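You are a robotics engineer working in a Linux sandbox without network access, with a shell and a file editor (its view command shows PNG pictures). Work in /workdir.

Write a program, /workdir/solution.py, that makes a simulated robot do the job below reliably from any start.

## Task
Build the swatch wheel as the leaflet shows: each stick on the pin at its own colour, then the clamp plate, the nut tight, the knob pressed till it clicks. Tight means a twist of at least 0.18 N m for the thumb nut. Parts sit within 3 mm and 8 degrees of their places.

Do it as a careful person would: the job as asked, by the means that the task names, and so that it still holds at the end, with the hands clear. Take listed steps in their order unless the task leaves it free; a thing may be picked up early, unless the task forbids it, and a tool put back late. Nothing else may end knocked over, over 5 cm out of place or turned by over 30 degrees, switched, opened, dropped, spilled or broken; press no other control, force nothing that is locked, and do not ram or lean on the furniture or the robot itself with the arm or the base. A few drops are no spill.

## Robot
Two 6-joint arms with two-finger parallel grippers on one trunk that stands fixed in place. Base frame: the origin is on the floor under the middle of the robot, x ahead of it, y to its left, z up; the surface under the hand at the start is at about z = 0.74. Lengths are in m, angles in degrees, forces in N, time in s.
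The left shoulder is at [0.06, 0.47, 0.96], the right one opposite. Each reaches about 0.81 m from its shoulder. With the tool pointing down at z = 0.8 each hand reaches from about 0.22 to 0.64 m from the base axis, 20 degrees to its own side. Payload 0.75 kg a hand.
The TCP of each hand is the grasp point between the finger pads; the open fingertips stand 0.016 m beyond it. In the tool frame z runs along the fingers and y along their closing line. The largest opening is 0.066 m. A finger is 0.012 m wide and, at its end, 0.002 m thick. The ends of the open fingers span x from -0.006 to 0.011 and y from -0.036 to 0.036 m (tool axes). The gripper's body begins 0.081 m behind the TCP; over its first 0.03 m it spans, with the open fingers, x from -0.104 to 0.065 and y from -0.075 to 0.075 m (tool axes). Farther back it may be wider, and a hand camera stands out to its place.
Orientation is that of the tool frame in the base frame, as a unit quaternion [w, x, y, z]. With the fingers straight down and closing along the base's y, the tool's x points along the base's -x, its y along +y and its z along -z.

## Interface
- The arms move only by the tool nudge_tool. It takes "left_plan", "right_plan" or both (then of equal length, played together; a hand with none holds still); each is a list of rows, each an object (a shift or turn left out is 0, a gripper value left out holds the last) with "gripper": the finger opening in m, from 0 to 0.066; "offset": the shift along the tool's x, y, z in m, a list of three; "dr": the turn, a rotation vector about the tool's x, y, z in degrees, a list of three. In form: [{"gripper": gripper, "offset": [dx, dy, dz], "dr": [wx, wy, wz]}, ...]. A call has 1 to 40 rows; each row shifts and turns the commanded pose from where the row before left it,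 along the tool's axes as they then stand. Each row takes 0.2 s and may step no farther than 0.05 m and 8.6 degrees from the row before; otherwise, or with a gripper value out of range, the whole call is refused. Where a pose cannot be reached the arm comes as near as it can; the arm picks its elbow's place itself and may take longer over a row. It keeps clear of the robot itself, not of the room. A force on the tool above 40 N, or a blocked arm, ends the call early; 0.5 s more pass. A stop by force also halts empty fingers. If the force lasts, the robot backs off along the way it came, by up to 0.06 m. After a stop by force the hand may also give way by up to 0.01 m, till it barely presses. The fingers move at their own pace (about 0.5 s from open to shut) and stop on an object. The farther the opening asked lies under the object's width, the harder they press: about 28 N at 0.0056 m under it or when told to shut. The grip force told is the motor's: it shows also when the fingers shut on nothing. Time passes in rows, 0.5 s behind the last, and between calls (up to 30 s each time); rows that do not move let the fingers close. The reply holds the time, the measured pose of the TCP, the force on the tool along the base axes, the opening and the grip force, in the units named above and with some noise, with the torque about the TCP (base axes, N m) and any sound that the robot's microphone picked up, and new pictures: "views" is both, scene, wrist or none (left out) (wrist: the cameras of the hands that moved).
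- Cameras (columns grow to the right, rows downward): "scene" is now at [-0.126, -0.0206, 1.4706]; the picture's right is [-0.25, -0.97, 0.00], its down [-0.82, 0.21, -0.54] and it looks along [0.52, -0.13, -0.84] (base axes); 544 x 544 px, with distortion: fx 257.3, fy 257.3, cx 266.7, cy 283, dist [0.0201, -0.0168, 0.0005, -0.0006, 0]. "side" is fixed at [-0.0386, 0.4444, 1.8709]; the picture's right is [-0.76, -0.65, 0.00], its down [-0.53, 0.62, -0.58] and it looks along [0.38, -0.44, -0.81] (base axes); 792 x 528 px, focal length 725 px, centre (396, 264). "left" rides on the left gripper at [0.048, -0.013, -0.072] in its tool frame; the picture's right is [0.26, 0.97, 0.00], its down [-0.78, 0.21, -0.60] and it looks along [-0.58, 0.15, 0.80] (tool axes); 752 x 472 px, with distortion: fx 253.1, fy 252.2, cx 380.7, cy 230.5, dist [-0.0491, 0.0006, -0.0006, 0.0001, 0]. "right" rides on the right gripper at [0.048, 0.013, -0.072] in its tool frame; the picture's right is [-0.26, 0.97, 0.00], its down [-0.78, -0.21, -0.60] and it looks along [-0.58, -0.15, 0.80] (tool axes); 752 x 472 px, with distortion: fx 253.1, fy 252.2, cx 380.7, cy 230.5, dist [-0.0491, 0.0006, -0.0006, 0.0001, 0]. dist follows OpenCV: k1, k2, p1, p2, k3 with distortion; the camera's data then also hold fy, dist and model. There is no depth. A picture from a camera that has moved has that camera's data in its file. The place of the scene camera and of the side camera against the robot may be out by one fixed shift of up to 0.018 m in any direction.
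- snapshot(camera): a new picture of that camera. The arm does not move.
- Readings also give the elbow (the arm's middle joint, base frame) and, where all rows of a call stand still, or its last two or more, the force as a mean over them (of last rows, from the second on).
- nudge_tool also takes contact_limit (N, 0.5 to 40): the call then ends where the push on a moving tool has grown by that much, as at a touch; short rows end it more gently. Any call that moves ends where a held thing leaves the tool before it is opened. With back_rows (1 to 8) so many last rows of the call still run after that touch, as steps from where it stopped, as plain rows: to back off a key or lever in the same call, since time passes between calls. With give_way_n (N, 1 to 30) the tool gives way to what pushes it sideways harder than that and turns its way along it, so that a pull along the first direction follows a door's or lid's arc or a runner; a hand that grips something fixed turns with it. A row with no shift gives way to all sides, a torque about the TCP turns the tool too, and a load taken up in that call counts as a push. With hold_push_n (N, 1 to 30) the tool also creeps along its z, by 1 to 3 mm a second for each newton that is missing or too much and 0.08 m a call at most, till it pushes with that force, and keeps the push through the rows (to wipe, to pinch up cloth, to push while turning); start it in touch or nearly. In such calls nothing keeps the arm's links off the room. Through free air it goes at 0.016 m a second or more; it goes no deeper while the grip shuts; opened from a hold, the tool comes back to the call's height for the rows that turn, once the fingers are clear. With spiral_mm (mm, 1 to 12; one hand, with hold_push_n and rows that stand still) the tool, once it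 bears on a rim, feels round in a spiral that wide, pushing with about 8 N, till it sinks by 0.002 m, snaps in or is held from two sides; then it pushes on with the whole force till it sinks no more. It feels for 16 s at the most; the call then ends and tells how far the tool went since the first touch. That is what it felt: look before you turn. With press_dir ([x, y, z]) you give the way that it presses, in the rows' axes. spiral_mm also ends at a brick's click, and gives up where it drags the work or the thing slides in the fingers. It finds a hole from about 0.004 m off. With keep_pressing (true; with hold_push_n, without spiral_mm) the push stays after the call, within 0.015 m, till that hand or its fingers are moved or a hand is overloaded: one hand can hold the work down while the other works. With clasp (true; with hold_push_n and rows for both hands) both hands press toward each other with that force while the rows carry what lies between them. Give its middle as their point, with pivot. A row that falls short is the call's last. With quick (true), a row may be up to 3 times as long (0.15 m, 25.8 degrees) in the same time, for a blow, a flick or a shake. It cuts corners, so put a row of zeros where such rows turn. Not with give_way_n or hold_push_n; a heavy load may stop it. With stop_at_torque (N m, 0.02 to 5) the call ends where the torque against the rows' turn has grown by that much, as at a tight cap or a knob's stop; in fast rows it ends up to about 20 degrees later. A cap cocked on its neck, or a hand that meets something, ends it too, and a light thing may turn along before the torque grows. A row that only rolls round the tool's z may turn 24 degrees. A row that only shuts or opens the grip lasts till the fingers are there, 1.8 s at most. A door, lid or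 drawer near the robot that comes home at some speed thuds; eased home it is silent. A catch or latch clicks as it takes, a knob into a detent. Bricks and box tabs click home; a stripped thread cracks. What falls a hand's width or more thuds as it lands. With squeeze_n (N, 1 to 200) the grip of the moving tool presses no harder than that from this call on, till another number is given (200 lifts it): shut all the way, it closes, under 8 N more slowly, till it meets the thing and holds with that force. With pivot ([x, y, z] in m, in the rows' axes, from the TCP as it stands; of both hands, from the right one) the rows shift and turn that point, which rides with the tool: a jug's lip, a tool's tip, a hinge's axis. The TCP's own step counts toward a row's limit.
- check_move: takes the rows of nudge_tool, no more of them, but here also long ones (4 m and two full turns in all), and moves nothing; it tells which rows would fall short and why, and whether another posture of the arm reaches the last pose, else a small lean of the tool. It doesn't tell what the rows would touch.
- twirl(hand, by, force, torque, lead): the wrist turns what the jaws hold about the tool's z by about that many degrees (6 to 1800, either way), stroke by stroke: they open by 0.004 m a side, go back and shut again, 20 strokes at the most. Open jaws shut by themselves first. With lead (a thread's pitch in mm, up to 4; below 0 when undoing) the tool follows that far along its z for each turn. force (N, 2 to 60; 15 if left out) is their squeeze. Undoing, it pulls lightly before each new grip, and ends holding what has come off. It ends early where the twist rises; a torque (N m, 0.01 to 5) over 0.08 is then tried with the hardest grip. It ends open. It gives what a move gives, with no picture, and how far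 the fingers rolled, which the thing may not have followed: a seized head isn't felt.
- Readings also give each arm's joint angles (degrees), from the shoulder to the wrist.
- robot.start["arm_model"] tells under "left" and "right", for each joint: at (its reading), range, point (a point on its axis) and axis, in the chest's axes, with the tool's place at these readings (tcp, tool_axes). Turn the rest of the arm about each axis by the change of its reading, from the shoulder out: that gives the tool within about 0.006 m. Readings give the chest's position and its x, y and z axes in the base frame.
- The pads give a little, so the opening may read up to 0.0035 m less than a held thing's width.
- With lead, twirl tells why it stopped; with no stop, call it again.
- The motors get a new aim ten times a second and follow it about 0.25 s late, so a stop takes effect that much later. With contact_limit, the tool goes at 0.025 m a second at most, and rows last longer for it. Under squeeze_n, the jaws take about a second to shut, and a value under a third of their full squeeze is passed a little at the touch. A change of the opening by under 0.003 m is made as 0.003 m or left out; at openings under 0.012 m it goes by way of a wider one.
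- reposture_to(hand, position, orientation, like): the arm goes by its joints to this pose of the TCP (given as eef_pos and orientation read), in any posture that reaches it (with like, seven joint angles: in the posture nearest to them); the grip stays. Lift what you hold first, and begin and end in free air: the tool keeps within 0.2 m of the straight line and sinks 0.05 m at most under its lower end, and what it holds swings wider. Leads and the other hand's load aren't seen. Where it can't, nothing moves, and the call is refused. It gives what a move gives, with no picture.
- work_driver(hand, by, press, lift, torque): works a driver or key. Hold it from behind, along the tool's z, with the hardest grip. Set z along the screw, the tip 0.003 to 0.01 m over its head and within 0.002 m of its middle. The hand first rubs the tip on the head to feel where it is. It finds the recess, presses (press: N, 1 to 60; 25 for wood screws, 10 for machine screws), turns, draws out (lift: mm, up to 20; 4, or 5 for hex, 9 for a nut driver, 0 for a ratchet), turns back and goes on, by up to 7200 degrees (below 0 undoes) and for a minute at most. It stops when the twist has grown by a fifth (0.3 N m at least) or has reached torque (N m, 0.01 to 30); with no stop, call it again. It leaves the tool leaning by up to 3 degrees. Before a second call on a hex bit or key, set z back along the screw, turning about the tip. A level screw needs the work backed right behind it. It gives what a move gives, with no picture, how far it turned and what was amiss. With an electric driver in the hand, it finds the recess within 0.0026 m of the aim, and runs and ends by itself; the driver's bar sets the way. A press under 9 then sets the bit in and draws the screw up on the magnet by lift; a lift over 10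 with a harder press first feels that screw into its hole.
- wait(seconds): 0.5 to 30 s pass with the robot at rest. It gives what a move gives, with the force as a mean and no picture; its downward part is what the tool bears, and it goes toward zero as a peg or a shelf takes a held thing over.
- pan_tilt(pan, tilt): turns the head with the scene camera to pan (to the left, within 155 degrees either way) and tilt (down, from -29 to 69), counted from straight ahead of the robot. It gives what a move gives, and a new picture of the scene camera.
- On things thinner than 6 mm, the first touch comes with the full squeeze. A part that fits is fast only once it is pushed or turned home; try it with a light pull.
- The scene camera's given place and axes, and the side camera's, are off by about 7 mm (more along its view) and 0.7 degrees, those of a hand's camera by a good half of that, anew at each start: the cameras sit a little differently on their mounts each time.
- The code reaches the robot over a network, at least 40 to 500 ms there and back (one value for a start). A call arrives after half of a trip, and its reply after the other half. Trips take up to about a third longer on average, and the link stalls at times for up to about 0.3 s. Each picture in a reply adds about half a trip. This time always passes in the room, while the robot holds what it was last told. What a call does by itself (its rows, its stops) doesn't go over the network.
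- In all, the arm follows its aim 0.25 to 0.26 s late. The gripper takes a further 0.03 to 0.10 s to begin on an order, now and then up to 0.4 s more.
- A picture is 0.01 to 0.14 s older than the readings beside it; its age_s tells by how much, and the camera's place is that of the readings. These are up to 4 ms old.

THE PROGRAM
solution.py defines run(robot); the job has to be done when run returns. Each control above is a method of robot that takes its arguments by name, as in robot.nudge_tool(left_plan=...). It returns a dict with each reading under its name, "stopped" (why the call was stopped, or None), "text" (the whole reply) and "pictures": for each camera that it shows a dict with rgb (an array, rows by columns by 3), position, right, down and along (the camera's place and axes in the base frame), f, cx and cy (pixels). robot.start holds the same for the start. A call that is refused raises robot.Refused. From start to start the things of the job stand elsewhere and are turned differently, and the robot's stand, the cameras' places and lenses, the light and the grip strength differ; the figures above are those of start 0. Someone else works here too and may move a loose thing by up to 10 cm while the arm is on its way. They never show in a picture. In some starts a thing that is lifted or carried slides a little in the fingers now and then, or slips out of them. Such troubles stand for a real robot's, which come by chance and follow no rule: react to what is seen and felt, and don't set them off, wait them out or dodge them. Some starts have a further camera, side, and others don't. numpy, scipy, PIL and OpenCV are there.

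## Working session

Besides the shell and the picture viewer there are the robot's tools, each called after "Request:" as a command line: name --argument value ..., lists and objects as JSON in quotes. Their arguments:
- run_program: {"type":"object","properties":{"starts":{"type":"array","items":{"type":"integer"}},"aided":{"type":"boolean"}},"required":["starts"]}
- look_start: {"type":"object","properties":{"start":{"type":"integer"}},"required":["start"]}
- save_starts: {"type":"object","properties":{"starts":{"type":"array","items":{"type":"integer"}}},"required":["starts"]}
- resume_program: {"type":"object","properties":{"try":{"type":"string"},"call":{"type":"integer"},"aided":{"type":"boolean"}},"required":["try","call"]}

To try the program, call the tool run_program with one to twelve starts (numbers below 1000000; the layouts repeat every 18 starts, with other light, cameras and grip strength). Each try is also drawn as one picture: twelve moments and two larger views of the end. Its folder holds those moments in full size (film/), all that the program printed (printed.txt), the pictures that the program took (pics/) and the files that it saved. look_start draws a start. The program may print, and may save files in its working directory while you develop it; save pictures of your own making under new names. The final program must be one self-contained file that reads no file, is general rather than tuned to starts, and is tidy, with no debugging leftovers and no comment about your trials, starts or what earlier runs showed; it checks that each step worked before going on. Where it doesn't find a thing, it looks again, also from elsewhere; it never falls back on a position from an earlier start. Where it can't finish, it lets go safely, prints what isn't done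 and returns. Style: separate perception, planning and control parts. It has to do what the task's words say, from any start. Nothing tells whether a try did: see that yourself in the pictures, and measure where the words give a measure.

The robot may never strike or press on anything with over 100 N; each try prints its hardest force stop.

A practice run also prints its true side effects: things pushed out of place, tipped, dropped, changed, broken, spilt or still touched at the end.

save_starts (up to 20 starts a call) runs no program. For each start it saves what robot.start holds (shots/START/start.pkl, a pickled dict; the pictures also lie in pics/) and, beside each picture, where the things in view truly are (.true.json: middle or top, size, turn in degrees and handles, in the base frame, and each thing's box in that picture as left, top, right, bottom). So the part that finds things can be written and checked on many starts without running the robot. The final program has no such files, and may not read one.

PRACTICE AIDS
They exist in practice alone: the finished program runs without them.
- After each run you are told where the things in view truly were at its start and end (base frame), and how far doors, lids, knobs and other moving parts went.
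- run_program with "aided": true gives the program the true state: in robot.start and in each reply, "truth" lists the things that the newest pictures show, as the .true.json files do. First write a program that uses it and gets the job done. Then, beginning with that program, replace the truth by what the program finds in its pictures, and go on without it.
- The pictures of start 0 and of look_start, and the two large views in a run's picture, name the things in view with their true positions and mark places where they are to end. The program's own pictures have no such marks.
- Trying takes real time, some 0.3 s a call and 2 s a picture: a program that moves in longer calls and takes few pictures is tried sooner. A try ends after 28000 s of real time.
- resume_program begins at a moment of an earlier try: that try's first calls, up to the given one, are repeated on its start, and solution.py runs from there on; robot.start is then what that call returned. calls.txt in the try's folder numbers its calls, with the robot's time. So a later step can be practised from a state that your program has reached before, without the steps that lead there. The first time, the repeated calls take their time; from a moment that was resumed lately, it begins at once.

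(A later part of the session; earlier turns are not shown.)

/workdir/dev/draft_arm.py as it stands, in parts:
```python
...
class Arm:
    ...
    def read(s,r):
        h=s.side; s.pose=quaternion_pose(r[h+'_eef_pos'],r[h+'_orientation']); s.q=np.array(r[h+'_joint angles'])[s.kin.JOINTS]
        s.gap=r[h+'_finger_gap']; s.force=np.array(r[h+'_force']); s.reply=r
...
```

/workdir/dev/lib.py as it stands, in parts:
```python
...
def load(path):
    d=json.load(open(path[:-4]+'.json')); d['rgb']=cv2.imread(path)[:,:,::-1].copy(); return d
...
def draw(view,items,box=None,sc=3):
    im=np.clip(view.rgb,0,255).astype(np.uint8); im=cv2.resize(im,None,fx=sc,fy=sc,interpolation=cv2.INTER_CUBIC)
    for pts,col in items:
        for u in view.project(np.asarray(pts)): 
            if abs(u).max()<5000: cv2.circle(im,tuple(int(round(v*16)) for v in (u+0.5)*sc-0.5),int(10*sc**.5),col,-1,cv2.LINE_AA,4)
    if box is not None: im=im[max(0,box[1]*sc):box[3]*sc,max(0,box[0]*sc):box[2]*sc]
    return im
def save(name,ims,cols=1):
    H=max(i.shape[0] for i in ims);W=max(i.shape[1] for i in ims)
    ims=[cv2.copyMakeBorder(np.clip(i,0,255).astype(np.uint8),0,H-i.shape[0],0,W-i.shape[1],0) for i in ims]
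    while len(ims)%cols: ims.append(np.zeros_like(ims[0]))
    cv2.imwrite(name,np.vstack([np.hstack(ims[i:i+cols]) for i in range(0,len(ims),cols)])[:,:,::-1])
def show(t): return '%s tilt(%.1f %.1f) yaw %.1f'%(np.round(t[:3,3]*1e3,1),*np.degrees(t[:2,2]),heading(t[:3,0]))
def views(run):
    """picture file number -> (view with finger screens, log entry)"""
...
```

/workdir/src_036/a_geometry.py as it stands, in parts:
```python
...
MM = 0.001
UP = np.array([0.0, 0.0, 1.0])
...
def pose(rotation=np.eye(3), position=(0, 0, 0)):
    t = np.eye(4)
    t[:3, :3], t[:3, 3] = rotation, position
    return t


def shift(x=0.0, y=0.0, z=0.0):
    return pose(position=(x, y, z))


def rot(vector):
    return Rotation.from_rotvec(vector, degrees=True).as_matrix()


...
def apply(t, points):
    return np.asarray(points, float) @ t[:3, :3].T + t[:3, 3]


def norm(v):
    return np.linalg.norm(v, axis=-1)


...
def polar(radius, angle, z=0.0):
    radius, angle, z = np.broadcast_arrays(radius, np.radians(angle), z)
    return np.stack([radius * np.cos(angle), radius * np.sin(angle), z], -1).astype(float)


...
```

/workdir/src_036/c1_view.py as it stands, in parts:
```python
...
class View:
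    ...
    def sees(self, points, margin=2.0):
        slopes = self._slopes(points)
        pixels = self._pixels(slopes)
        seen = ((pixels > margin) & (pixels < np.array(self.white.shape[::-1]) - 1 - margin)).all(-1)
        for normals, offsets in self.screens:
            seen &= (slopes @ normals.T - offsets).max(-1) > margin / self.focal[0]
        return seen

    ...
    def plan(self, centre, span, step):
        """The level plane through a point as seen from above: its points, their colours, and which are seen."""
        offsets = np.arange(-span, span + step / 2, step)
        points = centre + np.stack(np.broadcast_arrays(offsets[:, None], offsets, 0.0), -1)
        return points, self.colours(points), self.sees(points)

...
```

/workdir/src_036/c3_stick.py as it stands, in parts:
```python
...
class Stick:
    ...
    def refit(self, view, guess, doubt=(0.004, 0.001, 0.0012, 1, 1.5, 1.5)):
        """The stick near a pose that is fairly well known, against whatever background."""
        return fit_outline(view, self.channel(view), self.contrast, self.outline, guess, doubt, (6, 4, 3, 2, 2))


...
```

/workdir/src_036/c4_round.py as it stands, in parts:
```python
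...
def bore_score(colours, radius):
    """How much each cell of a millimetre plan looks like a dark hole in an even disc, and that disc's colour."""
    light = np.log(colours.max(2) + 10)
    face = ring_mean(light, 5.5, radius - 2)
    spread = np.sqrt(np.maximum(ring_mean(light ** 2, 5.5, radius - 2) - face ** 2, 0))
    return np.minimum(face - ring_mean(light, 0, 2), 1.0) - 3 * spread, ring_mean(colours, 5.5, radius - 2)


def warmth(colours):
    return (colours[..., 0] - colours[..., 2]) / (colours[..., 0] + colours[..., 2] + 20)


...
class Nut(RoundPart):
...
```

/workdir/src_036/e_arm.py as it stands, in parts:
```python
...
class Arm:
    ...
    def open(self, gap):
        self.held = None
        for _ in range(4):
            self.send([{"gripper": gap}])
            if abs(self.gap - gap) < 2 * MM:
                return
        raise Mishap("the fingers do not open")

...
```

```bash
cd /workdir && grep -c "Trying again" runs/036*/printed.txt; grep -h "Trying again" runs/036*/printed.txt | sort | uniq -c; grep -n "thumb nut\|Trying" runs/036_start130/printed.txt | cut -c1-170 | head -60
```

```text
runs/036_start126/printed.txt:0
runs/036_start130/printed.txt:5
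runs/036_start131/printed.txt:0
runs/036_start132/printed.txt:2
runs/036_start133/printed.txt:0
runs/036_start134/printed.txt:0
runs/036_start135/printed.txt:2
runs/036_start136/printed.txt:1
runs/036_start137/printed.txt:1
runs/036_start138/printed.txt:0
runs/036_start139/printed.txt:0
runs/036_start140/printed.txt:0
      1 Trying again: a place is out of reach
      1 Trying again: stopped in row 4 (left hand): the held thing left the tool; the commanded pose is now the measured one
      2 Trying again: the brown stick is not where it was
      1 Trying again: the fingers missed the thumb nut
      1 Trying again: the gem knob is not where it was
      1 Trying again: the teal stick does not go on
      3 Trying again: the thumb nut is not where it was
      1 Trying again: the thumb nut is nowhere to be seen
21:    find thumb nut [ 485. -240.  750.] -> [ 619.3 -188.2  747.9] tilt(0.7 0.1) yaw 12.0 s1.00 n54
694:# put_on_post thumb nut
695:# take right thumb nut
701:    find thumb nut [ 619.3 -188.2  747.9] -> [ 617.6 -193.3  747.1] tilt(0.7 0.9) yaw 13.0 s1.00 n54
709:Trying again: the fingers missed the thumb nut
713:# put_on_post thumb nut
714:# take right thumb nut
717:Trying again: the thumb nut is not where it was
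721:# put_on_post thumb nut
842:Trying again: the thumb nut is nowhere to be seen
845:# put_on_post thumb nut
849:    find thumb nut [ 617.6 -193.3  746. ] -> [ 660.6 -169.8  747.6] tilt(0.6 -0.3) yaw 8.7 s0.61 n33
850:# take right thumb nut
854:Trying again: the thumb nut is not where it was
858:# put_on_post thumb nut
862:    find thumb nut [ 660.6 -169.8  746. ] -> [ 779.7 -151.5  736.7] tilt(-0.3 -0.4) yaw 10.8 s0.65 n35
865:    find thumb nut [ 610. -100.  746.] -> [ 659.9 -166.   748.5] tilt(0.6 -0.0) yaw 2.8 s0.61 n33
866:# take right thumb nut
870:Trying again: the thumb nut is not where it was
874:# put_on_post thumb nut
878:    find thumb nut [ 659.9 -166.   746. ] -> [ 774.1 -153.6  741.1] tilt(0.1 -0.1) yaw 10.3 s0.65 n35
941:    find thumb nut [ 610. -100.  746.] -> [ 659.8 -163.1  748.6] tilt(0.3 0.4) yaw 11.0 s0.65 n35
942:# take right thumb nut
946:Stopping: the thumb nut is not where it was
952:Not done: the thumb nut is not fitted; the gem knob is not fitted; the nut is not tight; the knob has not clicked
```

```bash
cd /workdir && cat dev/lib.py; ls runs/036_start130/pics | tail -30
```

```text
import glob,json,pickle,time,sys,os
for _f in sorted(glob.glob('/workdir/src/[a-d]*.py')): exec(compile(open(_f).read(),_f,'exec'))
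np.set_printoptions(precision=4, suppress=True, linewidth=170)
def load(path):
    d=json.load(open(path[:-4]+'.json')); d['rgb']=cv2.imread(path)[:,:,::-1].copy(); return d
def shot(i): return pickle.load(open(f'/workdir/shots/{i}/start.pkl','rb'))
def tool_of(r,h): return quaternion_pose(r[h+'_eef_pos'],r[h+'_orientation'])
def draw(view,items,box=None,sc=3):
    im=np.clip(view.rgb,0,255).astype(np.uint8); im=cv2.resize(im,None,fx=sc,fy=sc,interpolation=cv2.INTER_CUBIC)
    for pts,col in items:
        for u in view.project(np.asarray(pts)): 
            if abs(u).max()<5000: cv2.circle(im,tuple(int(round(v*16)) for v in (u+0.5)*sc-0.5),int(10*sc**.5),col,-1,cv2.LINE_AA,4)
    if box is not None: im=im[max(0,box[1]*sc):box[3]*sc,max(0,box[0]*sc):box[2]*sc]
    return im
def save(name,ims,cols=1):
    H=max(i.shape[0] for i in ims);W=max(i.shape[1] for i in ims)
    ims=[cv2.copyMakeBorder(np.clip(i,0,255).astype(np.uint8),0,H-i.shape[0],0,W-i.shape[1],0) for i in ims]
    while len(ims)%cols: ims.append(np.zeros_like(ims[0]))
    cv2.imwrite(name,np.vstack([np.hstack(ims[i:i+cols]) for i in range(0,len(ims),cols)])[:,:,::-1])
def show(t): return '%s tilt(%.1f %.1f) yaw %.1f'%(np.round(t[:3,3]*1e3,1),*np.degrees(t[:2,2]),heading(t[:3,0]))
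def views(run):
    """picture file number -> (view with finger screens, log entry)"""
    L=[e for e in pickle.load(open(run+'/log.pkl','rb')) if e['name']=='snapshot']
    F=[f for f in sorted(glob.glob(run+'/pics/*.png'),key=lambda f:int(os.path.basename(f).split('_')[0])) if not os.path.basename(f).startswith('000')]
    class D(dict):
        def __missing__(s,k):
            f,e=s.src[k]; v=View(load(f),e['pose']@e['mount'],e['gain']).behind(*(apply(e['pose'],x) for x in finger_solids(e['gap']))); v.e=e; s[k]=v; return v
    F=F[-len(L):]
    d=D(); d.src={int(os.path.basename(f).split('_')[0]):(f,e) for f,e in zip(F,L)}; return d
704_right.json
704_right.png
706_right.json
706_right.png
709_left.json
709_left.png
711_left.json
711_left.png
713_left.json
713_left.png
716_right.json
716_right.png
719_left.json
719_left.png
721_left.json
721_left.png
723_left.json
723_left.png
725_left.json
725_left.png
727_left.json
727_left.png
729_left.json
729_left.png
732_right.json
732_right.png
734_right.json
734_right.png
738_right.json
738_right.png
```

```bash
cd /workdir && sed -n 694,730p runs/036_start130/printed.txt | cut -c1-170; python3 - <<'E'
exec(open('dev/lib.py').read())
V=views('runs/036_start130')
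for k,(f,e) in V.src.items():
    if 485<e['n']<515: print(k,e['n'],e['side'])
E
```

```text
# put_on_post thumb nut
# take right thumb nut
  [459 608] l 3 [306.9   0.7 873.7] e [-0.  -2.9 -0.5 -0.2  0.2  0.2] q [62 35 75  1 61  0] F [-0.8, -0.4, -5.7] g 65.6 0 tw 0.03
  [460 609] l repost [351.8 459.7 900.6] e None q [  3  -5 129   0  54   3] F [8.9, -0.9, -1.2] g 65.6 0 tw 0.01
  [461 612] r repost [ 603.  -195.9  874.8] e None q [27 51 46  0 71  0] F [-16.9, -8.9, -1.2] g 66.0 0 tw 0.02
  [462 614] r 7 [ 617.  -188.5  807.3] e [ 0.1 -0.4 -0.2  0.3  0.1  0.3] q [27 59 42  0 65  0] F [2.2, 2.1, 3.4] g 66.0 0 tw 0.06
  [463] picture
    find thumb nut [ 619.3 -188.2  747.9] -> [ 617.6 -193.3  747.1] tilt(0.7 0.9) yaw 13.0 s1.00 n54
  [464 616] r 7 [ 613.8 -193.8  782.5] e [ 0.  -0.8  0.1  0.3 -0.3  0.2] q [27 60 45  0 62  1] F [-11.6, -6.3, 1.5] g 51.0 0 tw 0.03
  [465 618] r 7 [ 613.6 -194.3  783.4] e [-0.  -0.4 -0.6  0.4  0.1 -0. ] q [27 60 46  0 61  1] F [3.2, 1.7, 2.9] g 51.0 0 tw 0.05
  [466 620] r 5 [ 613.  -194.7  771. ] e [-0.  -0.3 -0.7  0.4 -0.  -0. ] q [27 61 46  0 60  1] F [-4.0, -3.6, 3.6] g 51.0 0 tw 0.01
  [467 620] r 2 [ 613.  -194.7  766.4] e [-0.  -0.3 -0.7  0.4  0.  -0. ] q [27 61 46  0 60  1] F [-4.2, -2.9, 4.1] g 51.0 0 tw 0.06
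  [468 622] r 1 [ 612.2 -194.1  765. ] e [ 0.  -0.5 -0.6  0.1 -0.   0.1] q [27 61 46  0 60  1] F [-0.2, 0.0, 2.2] g 0.0 24 tw -0.02
  [469 623] r 1 [ 612.2 -194.1  765. ] e [ 0.  -0.5 -0.6  0.1 -0.   0.1] q [27 61 46  0 60  1] F [-11.9, -5.4, 2.5] g 50.0 0 tw -0.04
  [470 624] r 5 [ 610.4 -194.7  799.8] e [-0.  -3.1 -0.6  0.  -0.2  0.1] q [27 58 45  0 64  1] F [-0.7, -1.0, -5.3] g 50.0 0 tw -0.02
Trying again: the fingers missed the thumb nut
# recover
  [471 625] r 1 [ 610.9 -194.8  801.3] e [ 0.  -2.9 -0.7  0.1  0.   0.1] q [27 58 46  0 64  1] F [5.9, 2.4, -4.8] g 58.0 0 tw 0.06
  [472 626] r 3 [ 610.1 -194.8  827.2] e [-0.  -2.7 -1.2  0.1  0.7  0.1] q [27 56 44  0 67  1] F [-1.3, -0.5, -5.6] g 58.0 0 tw 0.02
# put_on_post thumb nut
# take right thumb nut
  [473 629] r 7 [ 615.5 -194.7  808.3] e [ 0.1 -0.1 -0.9  0.3  0.5  0.2] q [27 58 45  0 64  0] F [3.1, 1.7, 2.6] g 66.0 0 tw 0.04
  [474] picture
Trying again: the thumb nut is not where it was
# recover
  [475 630] r 1 [ 615.4 -194.7  808.3] e [ 0.1 -0.  -0.9  0.3  0.5  0.2] q [27 58 45  0 64  0] F [2.9, 0.7, 3.0] g 66.0 0 tw 0.05
  [476 631] r 5 [ 614.2 -193.5  832.6] e [ 0.1 -3.3 -0.3 -0.1 -0.   0.3] q [27 56 43  0 68  0] F [0.3, 0.4, -4.5] g 66.0 0 tw 0.04
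# put_on_post thumb nut
  [477 632] r 4 [ 601.  -200.3  872.8] e [ 0.1 -2.9 -0.2  0.   0.1  0.2] q [27 50 48  0 69  0] F [19.5, 8.7, -1.0] g 66.0 0 tw -0.00
  [478 634] r repost [ 586.3 -211.3  887.6] e None q [26 41 63  0 60  0] F [15.4, 8.3, -0.1] g 66.0 0 tw -0.03
  [479] picture
  [480 635] r repost [ 580.  -122.7  886.5] e None q [34 52 42  0 70  0] F [-16.8, -10.3, -1.5] g 66.0 0 tw -0.00
  [481] picture
  [482 637] r repost [ 595.9 -307.1  892.9] e None q [17 40 62  0 69  0] F [15.8, 4.4, 0.4] g 66.0 0 tw 0.01
  [483] picture
  [484 638] r repost [ 488.8 -112.1  892.3] e None q [40 40 62  0 69  0] F [10.6, 8.9, -1.2] g 66.0 0 tw -0.01
  [485] picture
536 487 right
538 489 right
540 491 right
543 494 left
546 497 right
550 500 left
553 503 right
555 505 right
557 507 right
560 510 left
563 513 right
```

```bash
cd /workdir && python3 - <<'E'
exec(open('dev/lib.py').read())
V=views('runs/036_start130')
N={e['n']:k for k,(f,e) in V.src.items()}
ims=[]
for n in (463,474,479,680,683):
    v=V[N[n]]; ims.append(draw(v,[],sc=1))
    print(n,[(t['centre'],t['yaw'],t['tilt']) for t in v.e['r'].get('truth',[]) if 'nut' in t['name']])
save('v/a.png',ims,2)
E
```

```text
463 [([0.62, -0.188, 0.752], -152.0, 0)]
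474 [([0.671, -0.162, 0.749], 145.0, 21)]
479 [([0.671, -0.162, 0.749], 145.0, 21)]
680 [([0.671, -0.162, 0.749], 145.0, 21)]
683 [([0.671, -0.162, 0.749], 145.0, 21)]
```

View /workdir/v/a.png

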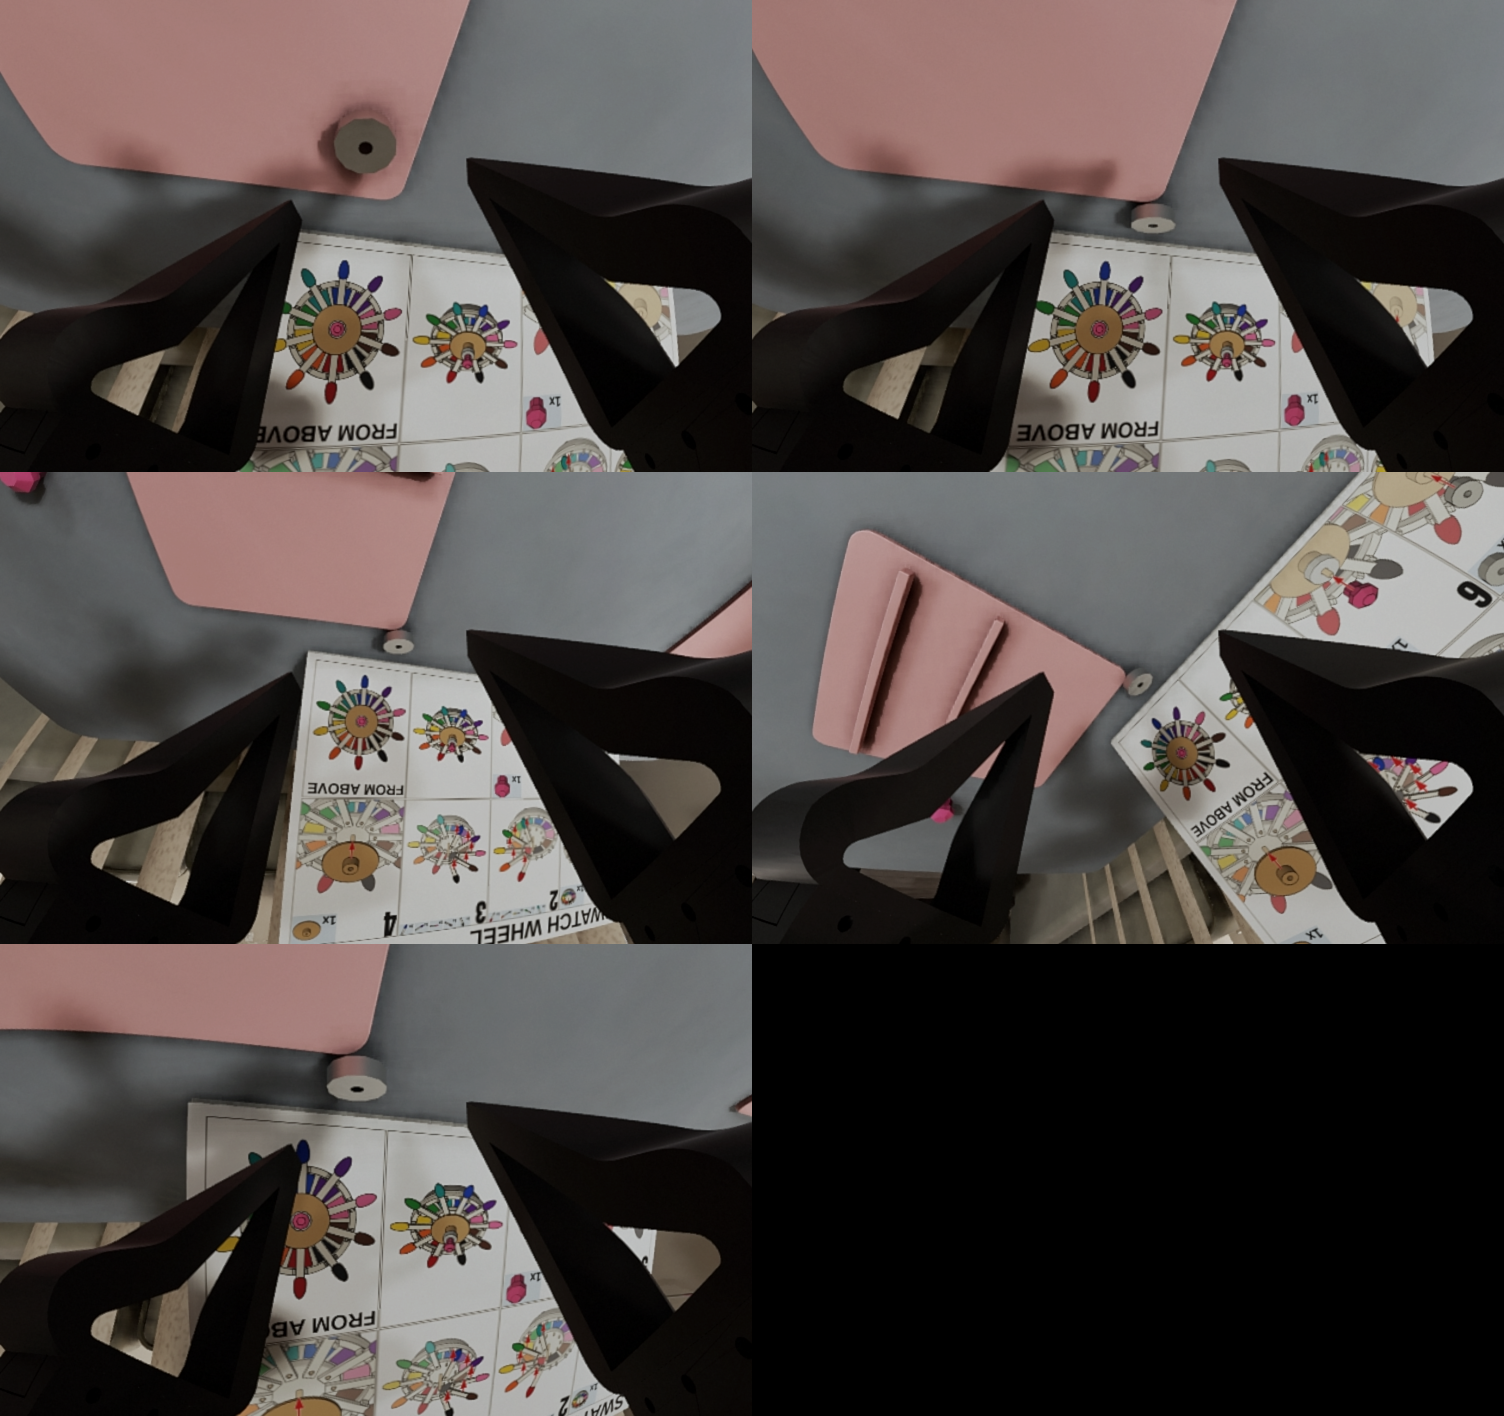

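```bash
cd /workdir && grep -n -A6 "def round_grip" src_020/d*.py src_023/d*.py | cut -c1-170; grep -c "" /dev/null; grep -H "missed the \(thumb\|gem\|clamp\)\|held thing left\|slipped out" runs/02[6-9]*/printed.txt runs/03[46]*/printed.txt | grep "Trying" | cut -c1-150
cat > dev/z1.py <<'E'
exec(open('dev/lib.py').read())
H={'clamp plate':14.5e-3,'thumb nut':7e-3,'gem knob':13e-3}
rows={k:[] for k in H}
for pre in sys.argv[1:]:
  for run in sorted(glob.glob('runs/%s*'%pre)):
    try: L=pickle.load(open(run+'/log.pkl','rb'))
    except Exception: continue
    prev=None; i=0
    while i<len(L):
        e=L[i]
        if e['held'] in H:
            j=i
            while j<len(L) and (L[j]['held']==e['held'] or L[j]['side']!=e['side']): j+=1
            seg=[x for x in L[i:j] if x['held']==e['held']]
            hs=[]
            for x in seg:
                if not hs or not np.allclose(hs[-1],x['hold']): hs.append(x['hold'])
            lost=any('left the tool' in str(x['r'].get('stopped')) for x in seg)
            f=lambda h: apply(h,[0,0,H[e['held']]])[[0,2]]*1e3
            lean=np.degrees(np.arccos(-e['pose'][2,2]))
            rows[e['held']].append((run[5:],lean,*f(hs[0]),*f(hs[min(1,len(hs)-1)]),*f(hs[-1]),seg[0]['gap']*1e3,lost))
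            i=j
        else: i+=1
for k,R in rows.items():
    A=np.array([r[1:] for r in R],float)
    print(k,len(R),'mean',A.mean(0).round(1),'sd',A.std(0).round(1))
    for r in sorted(R,key=lambda r:r[2])[:6]+[r for r in R if r[-1]]: print('   ',r[0],np.round(np.array(r[1:],float),1))
E
OMP_NUM_THREADS=1 python3 dev/z1.py 026 027 028 029 034 036
```

```text
src_020/d_kinematics.py:146:def round_grip(part, place, toward, lean, swivel=0.0):
src_020/d_kinematics.py-147-    """From above with the part's axis through the TCP, the fingertips swung toward a heading."""
src_020/d_kinematics.py-148-    middle = place + UP * (part.grip_floor + 7 * MM)
src_020/d_kinematics.py-149-    depth = 16 * MM - (4.5 * MM - 9 * MM * np.sin(np.radians(lean))) / np.cos(np.radians(lean))
src_020/d_kinematics.py-150-    return leaning(fingers_down(middle, toward + 180 + swivel), toward, lean) @ shift(z=-depth)
src_020/d_kinematics.py-151-
src_020/d_kinematics.py-152-
--
src_023/d_kinematics.py:153:def round_grip(part, place, toward, lean, swivel=0.0):
src_023/d_kinematics.py-154-    """From above with the part's axis through the TCP, the fingertips swung toward a heading."""
src_023/d_kinematics.py-155-    middle = place + UP * (part.grip_floor + 7 * MM)
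src_023/d_kinematics.py-156-    depth = 16 * MM - (4.5 * MM - 9 * MM * np.sin(np.radians(lean))) / np.cos(np.radians(lean))
src_023/d_kinematics.py-157-    return leaning(fingers_down(middle, toward + 180 + swivel), toward, lean) @ shift(z=-depth)
src_023/d_kinematics.py-158-
src_023/d_kinematics.py-159-
0
runs/026_start39/printed.txt:Trying again: the orange stick has slipped out
runs/026_start39/printed.txt:Trying again: the pink stick has slipped out
runs/027_start47/printed.txt:Trying again: stopped in row 5 (left hand): the held thing left the tool; the commanded pose is now the measured one
runs/027_start65/printed.txt:Trying again: stopped (left hand): the held thing left the tool; the commanded pose is now the measured one
runs/029_start95/printed.txt:Trying again: stopped in row 5 (left hand): the held thing left the tool; the commanded pose is now the measured one
runs/034_start123/printed.txt:Trying again: stopped in row 14 (right hand): the held thing left the tool; the commanded pose is now the measured one
runs/036_start130/printed.txt:Trying again: the fingers missed the thumb nut
runs/036_start136/printed.txt:Trying again: stopped in row 4 (left hand): the held thing left the tool; the commanded pose is now the measured one
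clamp plate 70 mean [ 7.9 -0.9 11.8 -1.3 11.9 -1.3 12.4 20.   0.1] sd [7.2 0.8 1.5 1.3 1.5 1.4 2.  0.6 0.2]
    029_start91 [ 4.9 -2.7 11.5 -2.6 11.2 -2.6 11.4 19.5  0. ]
    028_start73 [ 4.5 -2.6 11.8 -3.5 11.5 -3.5 11.7 19.7  0. ]
    029_start93 [13.7 -2.5 14.  -3.8 13.9 -3.9 14.  19.7  0. ]
    028_start69 [11.2 -2.3 12.2 -4.9 12.8 -4.8 12.5 19.2  0. ]
    036_start135 [17.2 -2.2 12.  -2.1 12.7 -2.2 13.  19.8  0. ]
    028_start77 [ 0.8 -2.2 11.4 -2.1 12.  -2.2 12.2 19.6  0. ]
    027_start47 [16.8 -1.2 13.9 -0.8 13.1 -0.8 13.1 19.8  1. ]
    027_start65 [17.8 -1.2 13.2 -1.2 12.7 -1.2 12.7 19.6  1. ]
    029_start95 [ 1.  -1.2 11.4 -1.3 12.  -1.3 12.  19.6  1. ]
    036_start136 [ 0.7 -0.2 11.3 -0.7 11.2 -0.7 11.2 20.9  1. ]
thumb nut 65 mean [ 6.2 -1.  11.7 -1.9 11.5 -2.  11.8 26.1  0. ] sd [5.3 0.7 1.4 1.2 1.4 1.4 1.7 0.5 0. ]
    028_start73 [14.  -3.  13.  -2.3 12.6 -2.6 12.8 26.2  0. ]
    029_start93 [11.  -2.8 13.  -4.1 12.7 -4.5 13.4 25.9  0. ]
    026_start35 [ 5.1 -2.1 10.  -2.8 10.1 -2.4  9.5 26.6  0. ]
    027_start63 [ 2.8 -2.1 10.6 -2.1 10.6 -2.3 10.7 26.7  0. ]
    026_start45 [ 2.2 -2.   9.9 -3.4  9.9 -3.4  9.8 26.2  0. ]
    029_start92 [19.7 -2.  15.7 -2.  15.8 -2.2 16.5 26.   0. ]
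gem knob 63 mean [ 0.5 -0.7 10.8 -1.5 11.9 -1.3 11.8 22.5  0. ] sd [0.5 0.7 0.8 0.9 1.3 1.  1.6 0.1 0. ]
    028_start74 [ 0.9 -2.4  9.7 -2.7 10.5 -2.7 10.4 22.6  0. ]
    029_start92 [ 0.9 -2.   9.4 -2.4 10.  -2.5 10.5 22.5  0. ]
    036_start137 [ 0.9 -1.9 10.2 -3.1 11.6 -3.1 11.6 22.6  0. ]
    026_start39 [ 0.2 -1.9 10.  -3.4 11.  -3.4 11.  22.3  0. ]
    029_start91 [ 1.  -1.9  9.5 -2.5  9.7 -2.1  8.9 22.6  0. ]
    034_start90 [ 0.9 -1.8 11.9 -2.  13.9 -1.9 13.8 22.6  0. ]
```

```bash
cd /workdir && cat > dev/z2.py <<'E'
exec(open('dev/lib.py').read())
V=views('runs/036_start130'); nut=Nut(); true=np.array([0.669,-0.167,0.746])
for k,(f,e) in V.src.items():
    if e['n']<470: continue
    v=V[k]
    if not v.sees(true[None]+[0,0,.01],12)[0] or norm(true-v.eye)>0.3: continue
    near=true+[0.01,0.0,0]
    points,colours,seen=v.plan(near+UP*nut.sighted,0.05,MM)
    out=[]
    for R in (14,10):
        s,face=bore_score(colours,R); s=s*np.clip((0.35 - warmth(face)) / 0.1, 0, 1)*seen*(norm((points-true)[...,:2])<0.025)
        r,c=np.unravel_index(s.argmax(),s.shape); out.append('%.2f %s'%(s.max(),(points[r,c,:2]*1e3).round()))
    t0=time.time()
    fits=[nut.refit(v,pose(rot(polar(18,a)),points[r,c])@shift(z=-nut.sighted),(0.005,0.005,0.005,8,8,10)) for a in range(0,360,60)]
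    b=max(fits,key=lambda f:f.merit)
    print(e['n'],'%.0f'%(norm(true-v.eye)*1e3),out,show(b.pose),'%.2f %d'%(b.support,b.count),'%.1fs'%(time.time()-t0))
E
OMP_NUM_THREADS=1 python3 dev/z2.py
```

```text
474 170 ['-0.00 [ 629. -217.]', '0.44 [ 666. -168.]'] [ 664.4 -167.2  745. ] tilt(21.2 0.0) yaw 15.8 1.00 54 0.2s
479 251 ['0.31 [ 665. -169.]', '0.90 [ 665. -169.]'] [ 662.3 -168.5  745. ] tilt(21.3 0.2) yaw 11.7 0.96 52 0.2s
481 245 ['0.41 [ 666. -166.]', '0.94 [ 666. -166.]'] [ 662.8 -166.3  745.8] tilt(21.1 0.4) yaw 13.7 1.00 54 0.2s
539 243 ['0.50 [ 666. -167.]', '0.95 [ 667. -166.]'] [ 663.2 -166.3  745.2] tilt(21.1 0.5) yaw 11.3 1.00 54 0.2s
541 255 ['0.43 [ 666. -164.]', '0.88 [ 666. -164.]'] [ 662.9 -165.   745.2] tilt(21.3 0.5) yaw 15.8 1.00 54 0.2s
600 252 ['0.31 [ 666. -168.]', '0.94 [ 666. -169.]'] [ 662.9 -168.1  745.6] tilt(21.0 -0.1) yaw 11.8 0.98 53 0.2s
603 136 ['0.34 [ 667. -168.]', '0.93 [ 667. -169.]'] [ 664.7 -167.5  745.4] tilt(21.3 0.3) yaw 13.4 1.00 54 0.2s
608 224 ['0.44 [ 665. -169.]', '0.97 [ 666. -170.]'] [ 662.5 -168.9  745.7] tilt(21.4 0.1) yaw 13.2 1.00 54 0.2s
610 246 ['0.25 [ 666. -167.]', '0.84 [ 666. -167.]'] [ 663.4 -166.8  745.3] tilt(21.0 0.2) yaw 13.3 1.00 54 0.2s
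613 137 ['0.32 [ 667. -168.]', '0.95 [ 667. -169.]'] [ 665.  -167.5  745.1] tilt(21.2 0.3) yaw 12.7 1.00 54 0.2s
618 223 ['0.50 [ 665. -169.]', '0.97 [ 665. -169.]'] [ 662.1 -168.9  745.8] tilt(21.4 0.3) yaw 12.1 1.00 54 0.2s
620 246 ['0.37 [ 666. -167.]', '0.92 [ 666. -167.]'] [ 663.4 -167.1  745.3] tilt(21.2 0.7) yaw 10.6 1.00 54 0.2s
678 224 ['0.61 [ 666. -167.]', '0.92 [ 668. -165.]'] [ 663.5 -166.4  745.7] tilt(21.5 0.3) yaw 12.9 1.00 54 0.2s
680 256 ['0.37 [ 665. -165.]', '0.86 [ 666. -165.]'] [ 663.3 -165.8  744.2] tilt(21.4 0.7) yaw 10.9 1.00 54 0.2s
683 135 ['0.29 [ 667. -167.]', '0.93 [ 667. -169.]'] [ 664.7 -167.4  745.5] tilt(21.4 0.3) yaw 12.9 1.00 54 0.2s
```

```bash
cd /workdir && OMP_NUM_THREADS=1 python3 dev/y5.py 036; for s in 132 135 136 137; do echo == $s; grep -B4 -A1 "Trying again" runs/036_start$s/printed.txt | cut -c1-150; done
```

```text
stick [(1, 92), (2, 19), (3, 5), (4, 4), (13, 1)]
  last z [-7.9 -7.1 -6.5 -6.  -5.6 -4.8 -3.7 -2.1]
  missed z 53 [-3.1 -3.  -2.3 -1.   0.4  3.9  4.9] tip per miss 0.9
     036_start131 green [1.7] [1.1] (-0.2 0.6 -1.8) (-0.5 0.3 -1.8) (-1.4 -0.4 -1.8) (-0.7 1.6 -7.1)
     036_start132 orange [-2.0] [-3.2] (-0.1 -0.7 -0.0) (-0.1 -0.1 0.2) (-0.4 -0.3 0.4) (0.7 0.2 -5.7)
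     036_start132 teal [-6.1] [-22.5] (-0.7 0.5 -2.7) (-1.3 1.0 -2.4) (1.1 1.7 3.3) (-0.8 3.0 3.5) (-3.2 0.7 3.3) (-1.5 1.3 -0.9) (-1.0 2.0 3.6) (-2.4 1.2 -2.4) (1.6 1.4 4.4) (-2.8 1.6 -2.6) (1.6 -0.8 4.1) (-1.9 3.9 4.9) (-3.8 2.0 -2.1)
     036_start135 green [2.6] [1.6] (-0.2 -0.2 -3.0) (-0.8 -0.2 -2.9) (-1.0 -0.5 -2.3) (0.1 0.5 -3.5)
     036_start140 orange [-2.0] [-3.7] (0.6 0.4 -3.0) (-0.0 0.2 -2.1) (-0.3 -0.2 -2.2) (0.6 1.3 -7.9)
clamp [(1, 10), (4, 1), (6, 1)]
  last z [-7.3 -7.3 -7.1 -6.8 -6.2 -5.  -4.8 -4.6]
  missed z 8 [-1.2 -1.1 -0.4 -0.2  1.7  2.1  2.2] tip per miss 2.0
     036_start126 clamp [-23.4] [-24.0] (-0.0 -0.6 2.2) (-1.6 1.1 1.7) (-2.1 0.6 1.8) (-1.6 1.5 -5.0)
     036_start137 clamp [-18.0] [-33.7] (3.6 -0.7 -0.2) (-0.7 -0.2 -0.8) (0.1 -3.2 -0.2) (0.7 0.2 -1.2) (1.8 -1.5 -0.3) (-0.1 -0.0 -7.3)
thumb [(1, 7), (2, 2), (3, 1), (6, 1)]
  last z [-7.9 -7.8 -7.4 -6.6 -6.5 -5.8 -5.6 -5.4]
  missed z 9 [-0.3 -0.3 -0.1  0.6  1.   1.4  1.5] tip per miss 0.4
     036_start140 thumb [-12.8] [-12.1] (0.5 1.9 1.2) (-0.1 0.0 -0.1) (0.3 2.5 0.6) (0.5 0.2 -0.3) (-1.3 1.4 0.3) (-0.2 -1.3 -5.8)
gem [(1, 10), (6, 1)]
  last z [-7.6 -7.2 -6.4 -6.  -5.8 -5.4 -5.4 -5.3]
  missed z 5 [-2.  -2.  -1.8 -1.4 -1.3 -0.8 -0.7] tip per miss 0.0
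     036_start137 gem [-1.1] [-1.3] (-0.4 1.3 -1.3) (-0.6 0.0 -2.0) (-1.1 -0.2 -1.8) (1.6 1.5 -0.7) (-1.1 0.4 -1.4) (0.4 -0.2 -7.6)
== 132
  [21 37] r repost [555.7 -49.7 873.7] e None q [ 34  54  44  26  62 -56] F [-15.1, -10.1, 0.3] g 66.1 0 tw 0.02
  [22 38] r 3 [567.7 -41.  847.8] e [ 0.2 -0.1 -1.7 -0.1  0.4  0.6] q [ 34  61  35  26  63 -55] F [-17.5, -11.2, -0.1] g 50.2 0 tw 0.03
  [23] picture
    find_wheel True -> [575.6 -40.8 783.5] tilt(2.0 -0.0) yaw 156.6 s0.91 n217
Trying again: a place is out of reach
# recover
--
  [347 480] r 2 [ 375.7 -242.8  762.4] e [ 0.   0.2 -0.1 -0.  -0.3 -0. ] q [ 25  27 120  42  30 -96] F [-1.2, -1.7, 8.5] g 9.9 32 tw 0.03
  [348 481] r 2 [ 375.7 -242.9  762.1] e [-0.1 -1.4 -0.4  0.4  0.2 -0.5] q [ 25  27 120  42  30 -96] F [-3.2, -2.3, -2.9] g 9.9 32 tw -0.00
  [349 482] r 1 [ 374.7 -242.5  762.3] e [-0.1 -1.4 -0.4  0.5 -0.1 -0.8] q [ 25  27 120  42  31 -96] F [-4.3, -1.4, 1.0] g 25.5 0 tw -0.03
  [350 483] r 5 [ 377.7 -241.4  807.1] e [ 0.  -1.9 -0.6  0.2  0.4 -0.1] q [ 25  20 120  35  36 -88] F [1.4, 0.6, -6.6] g 25.8 0 tw -0.03
Trying again: the teal stick does not go on
# recover
== 135
  [360 608] l repost [353.1 459.4 901.6] e None q [  2  -5 128   1  55   1] F [8.7, -0.4, 0.3] g 66.0 0 tw -0.07
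  [361 610] r repost [ 519.3 -290.   875.5] e None q [21 33 77  0 70 21] F [-9.8, -4.2, -1.4] g 66.0 0 tw -0.02
  [362 612] r 8 [ 518.9 -290.   809.2] e [-0.  -0.2 -0.3  0.5  0.1 -0. ] q [22 39 81  0 61 22] F [3.3, 0.5, 3.7] g 66.0 0 tw 0.05
  [363] picture
Trying again: the brown stick is not where it was
# recover
--
# take right gem knob
  [578 987] r repost [ 553.9 -487.5  876. ] e None q [-2 33 77  0 70  0] F [14.0, -0.2, -2.2] g 65.7 0 tw -0.00
  [579 990] r 8 [ 553.7 -487.5  805.3] e [ 0.1 -0.3  0.1  0.4 -0.3  0.1] q [-2 39 81  0 60  0] F [1.7, -0.2, 3.9] g 65.7 0 tw 0.06
  [580] picture
Trying again: the gem knob is not where it was
# recover
== 136
  [408 564] l 4 [618.9 353.6 795.7] e [ 0.1 -3.1 -0.8  0.1  0.1  0. ] q [12 57 47  0 77 -2] F [-3.9, -0.1, -6.1] g 20.9 30 tw -0.01
  [409] picture
    held_pose clamp plate False -> [-0.8  0.2 25.7] tilt(0.3 0.1) yaw 168.3
  [410 567] l 4 [618.8 352.7 872.5] e [0. 0. 0. 0. 0. 0.] q [12 53 40  0 88 -2] F [0.4, 0.4, -0.7] g 0.0 23 tw -0.01 stopped in row 4 (left hand): the
Trying again: stopped in row 4 (left hand): the held thing left the tool; the commanded pose is now the measured one
# recover
== 137
  [362 591] l repost [350.8 459.2 900.5] e None q [  1  -4 127   2  57   2] F [8.0, -1.1, -0.6] g 66.0 0 tw -0.01
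  [363 593] r repost [ 520.8 -296.5  875. ] e None q [21 32 80 -2 67 25] F [-11.0, -5.3, -1.4] g 66.0 0 tw 0.06
  [364 595] r 8 [ 521.6 -296.5  810.4] e [ 0.2 -0.6  0.3  0.1 -0.3  0.3] q [21 38 83 -3 59 26] F [2.9, 0.6, 2.6] g 66.0 0 tw 0.04
  [365] picture
Trying again: the brown stick is not where it was
# recover
```

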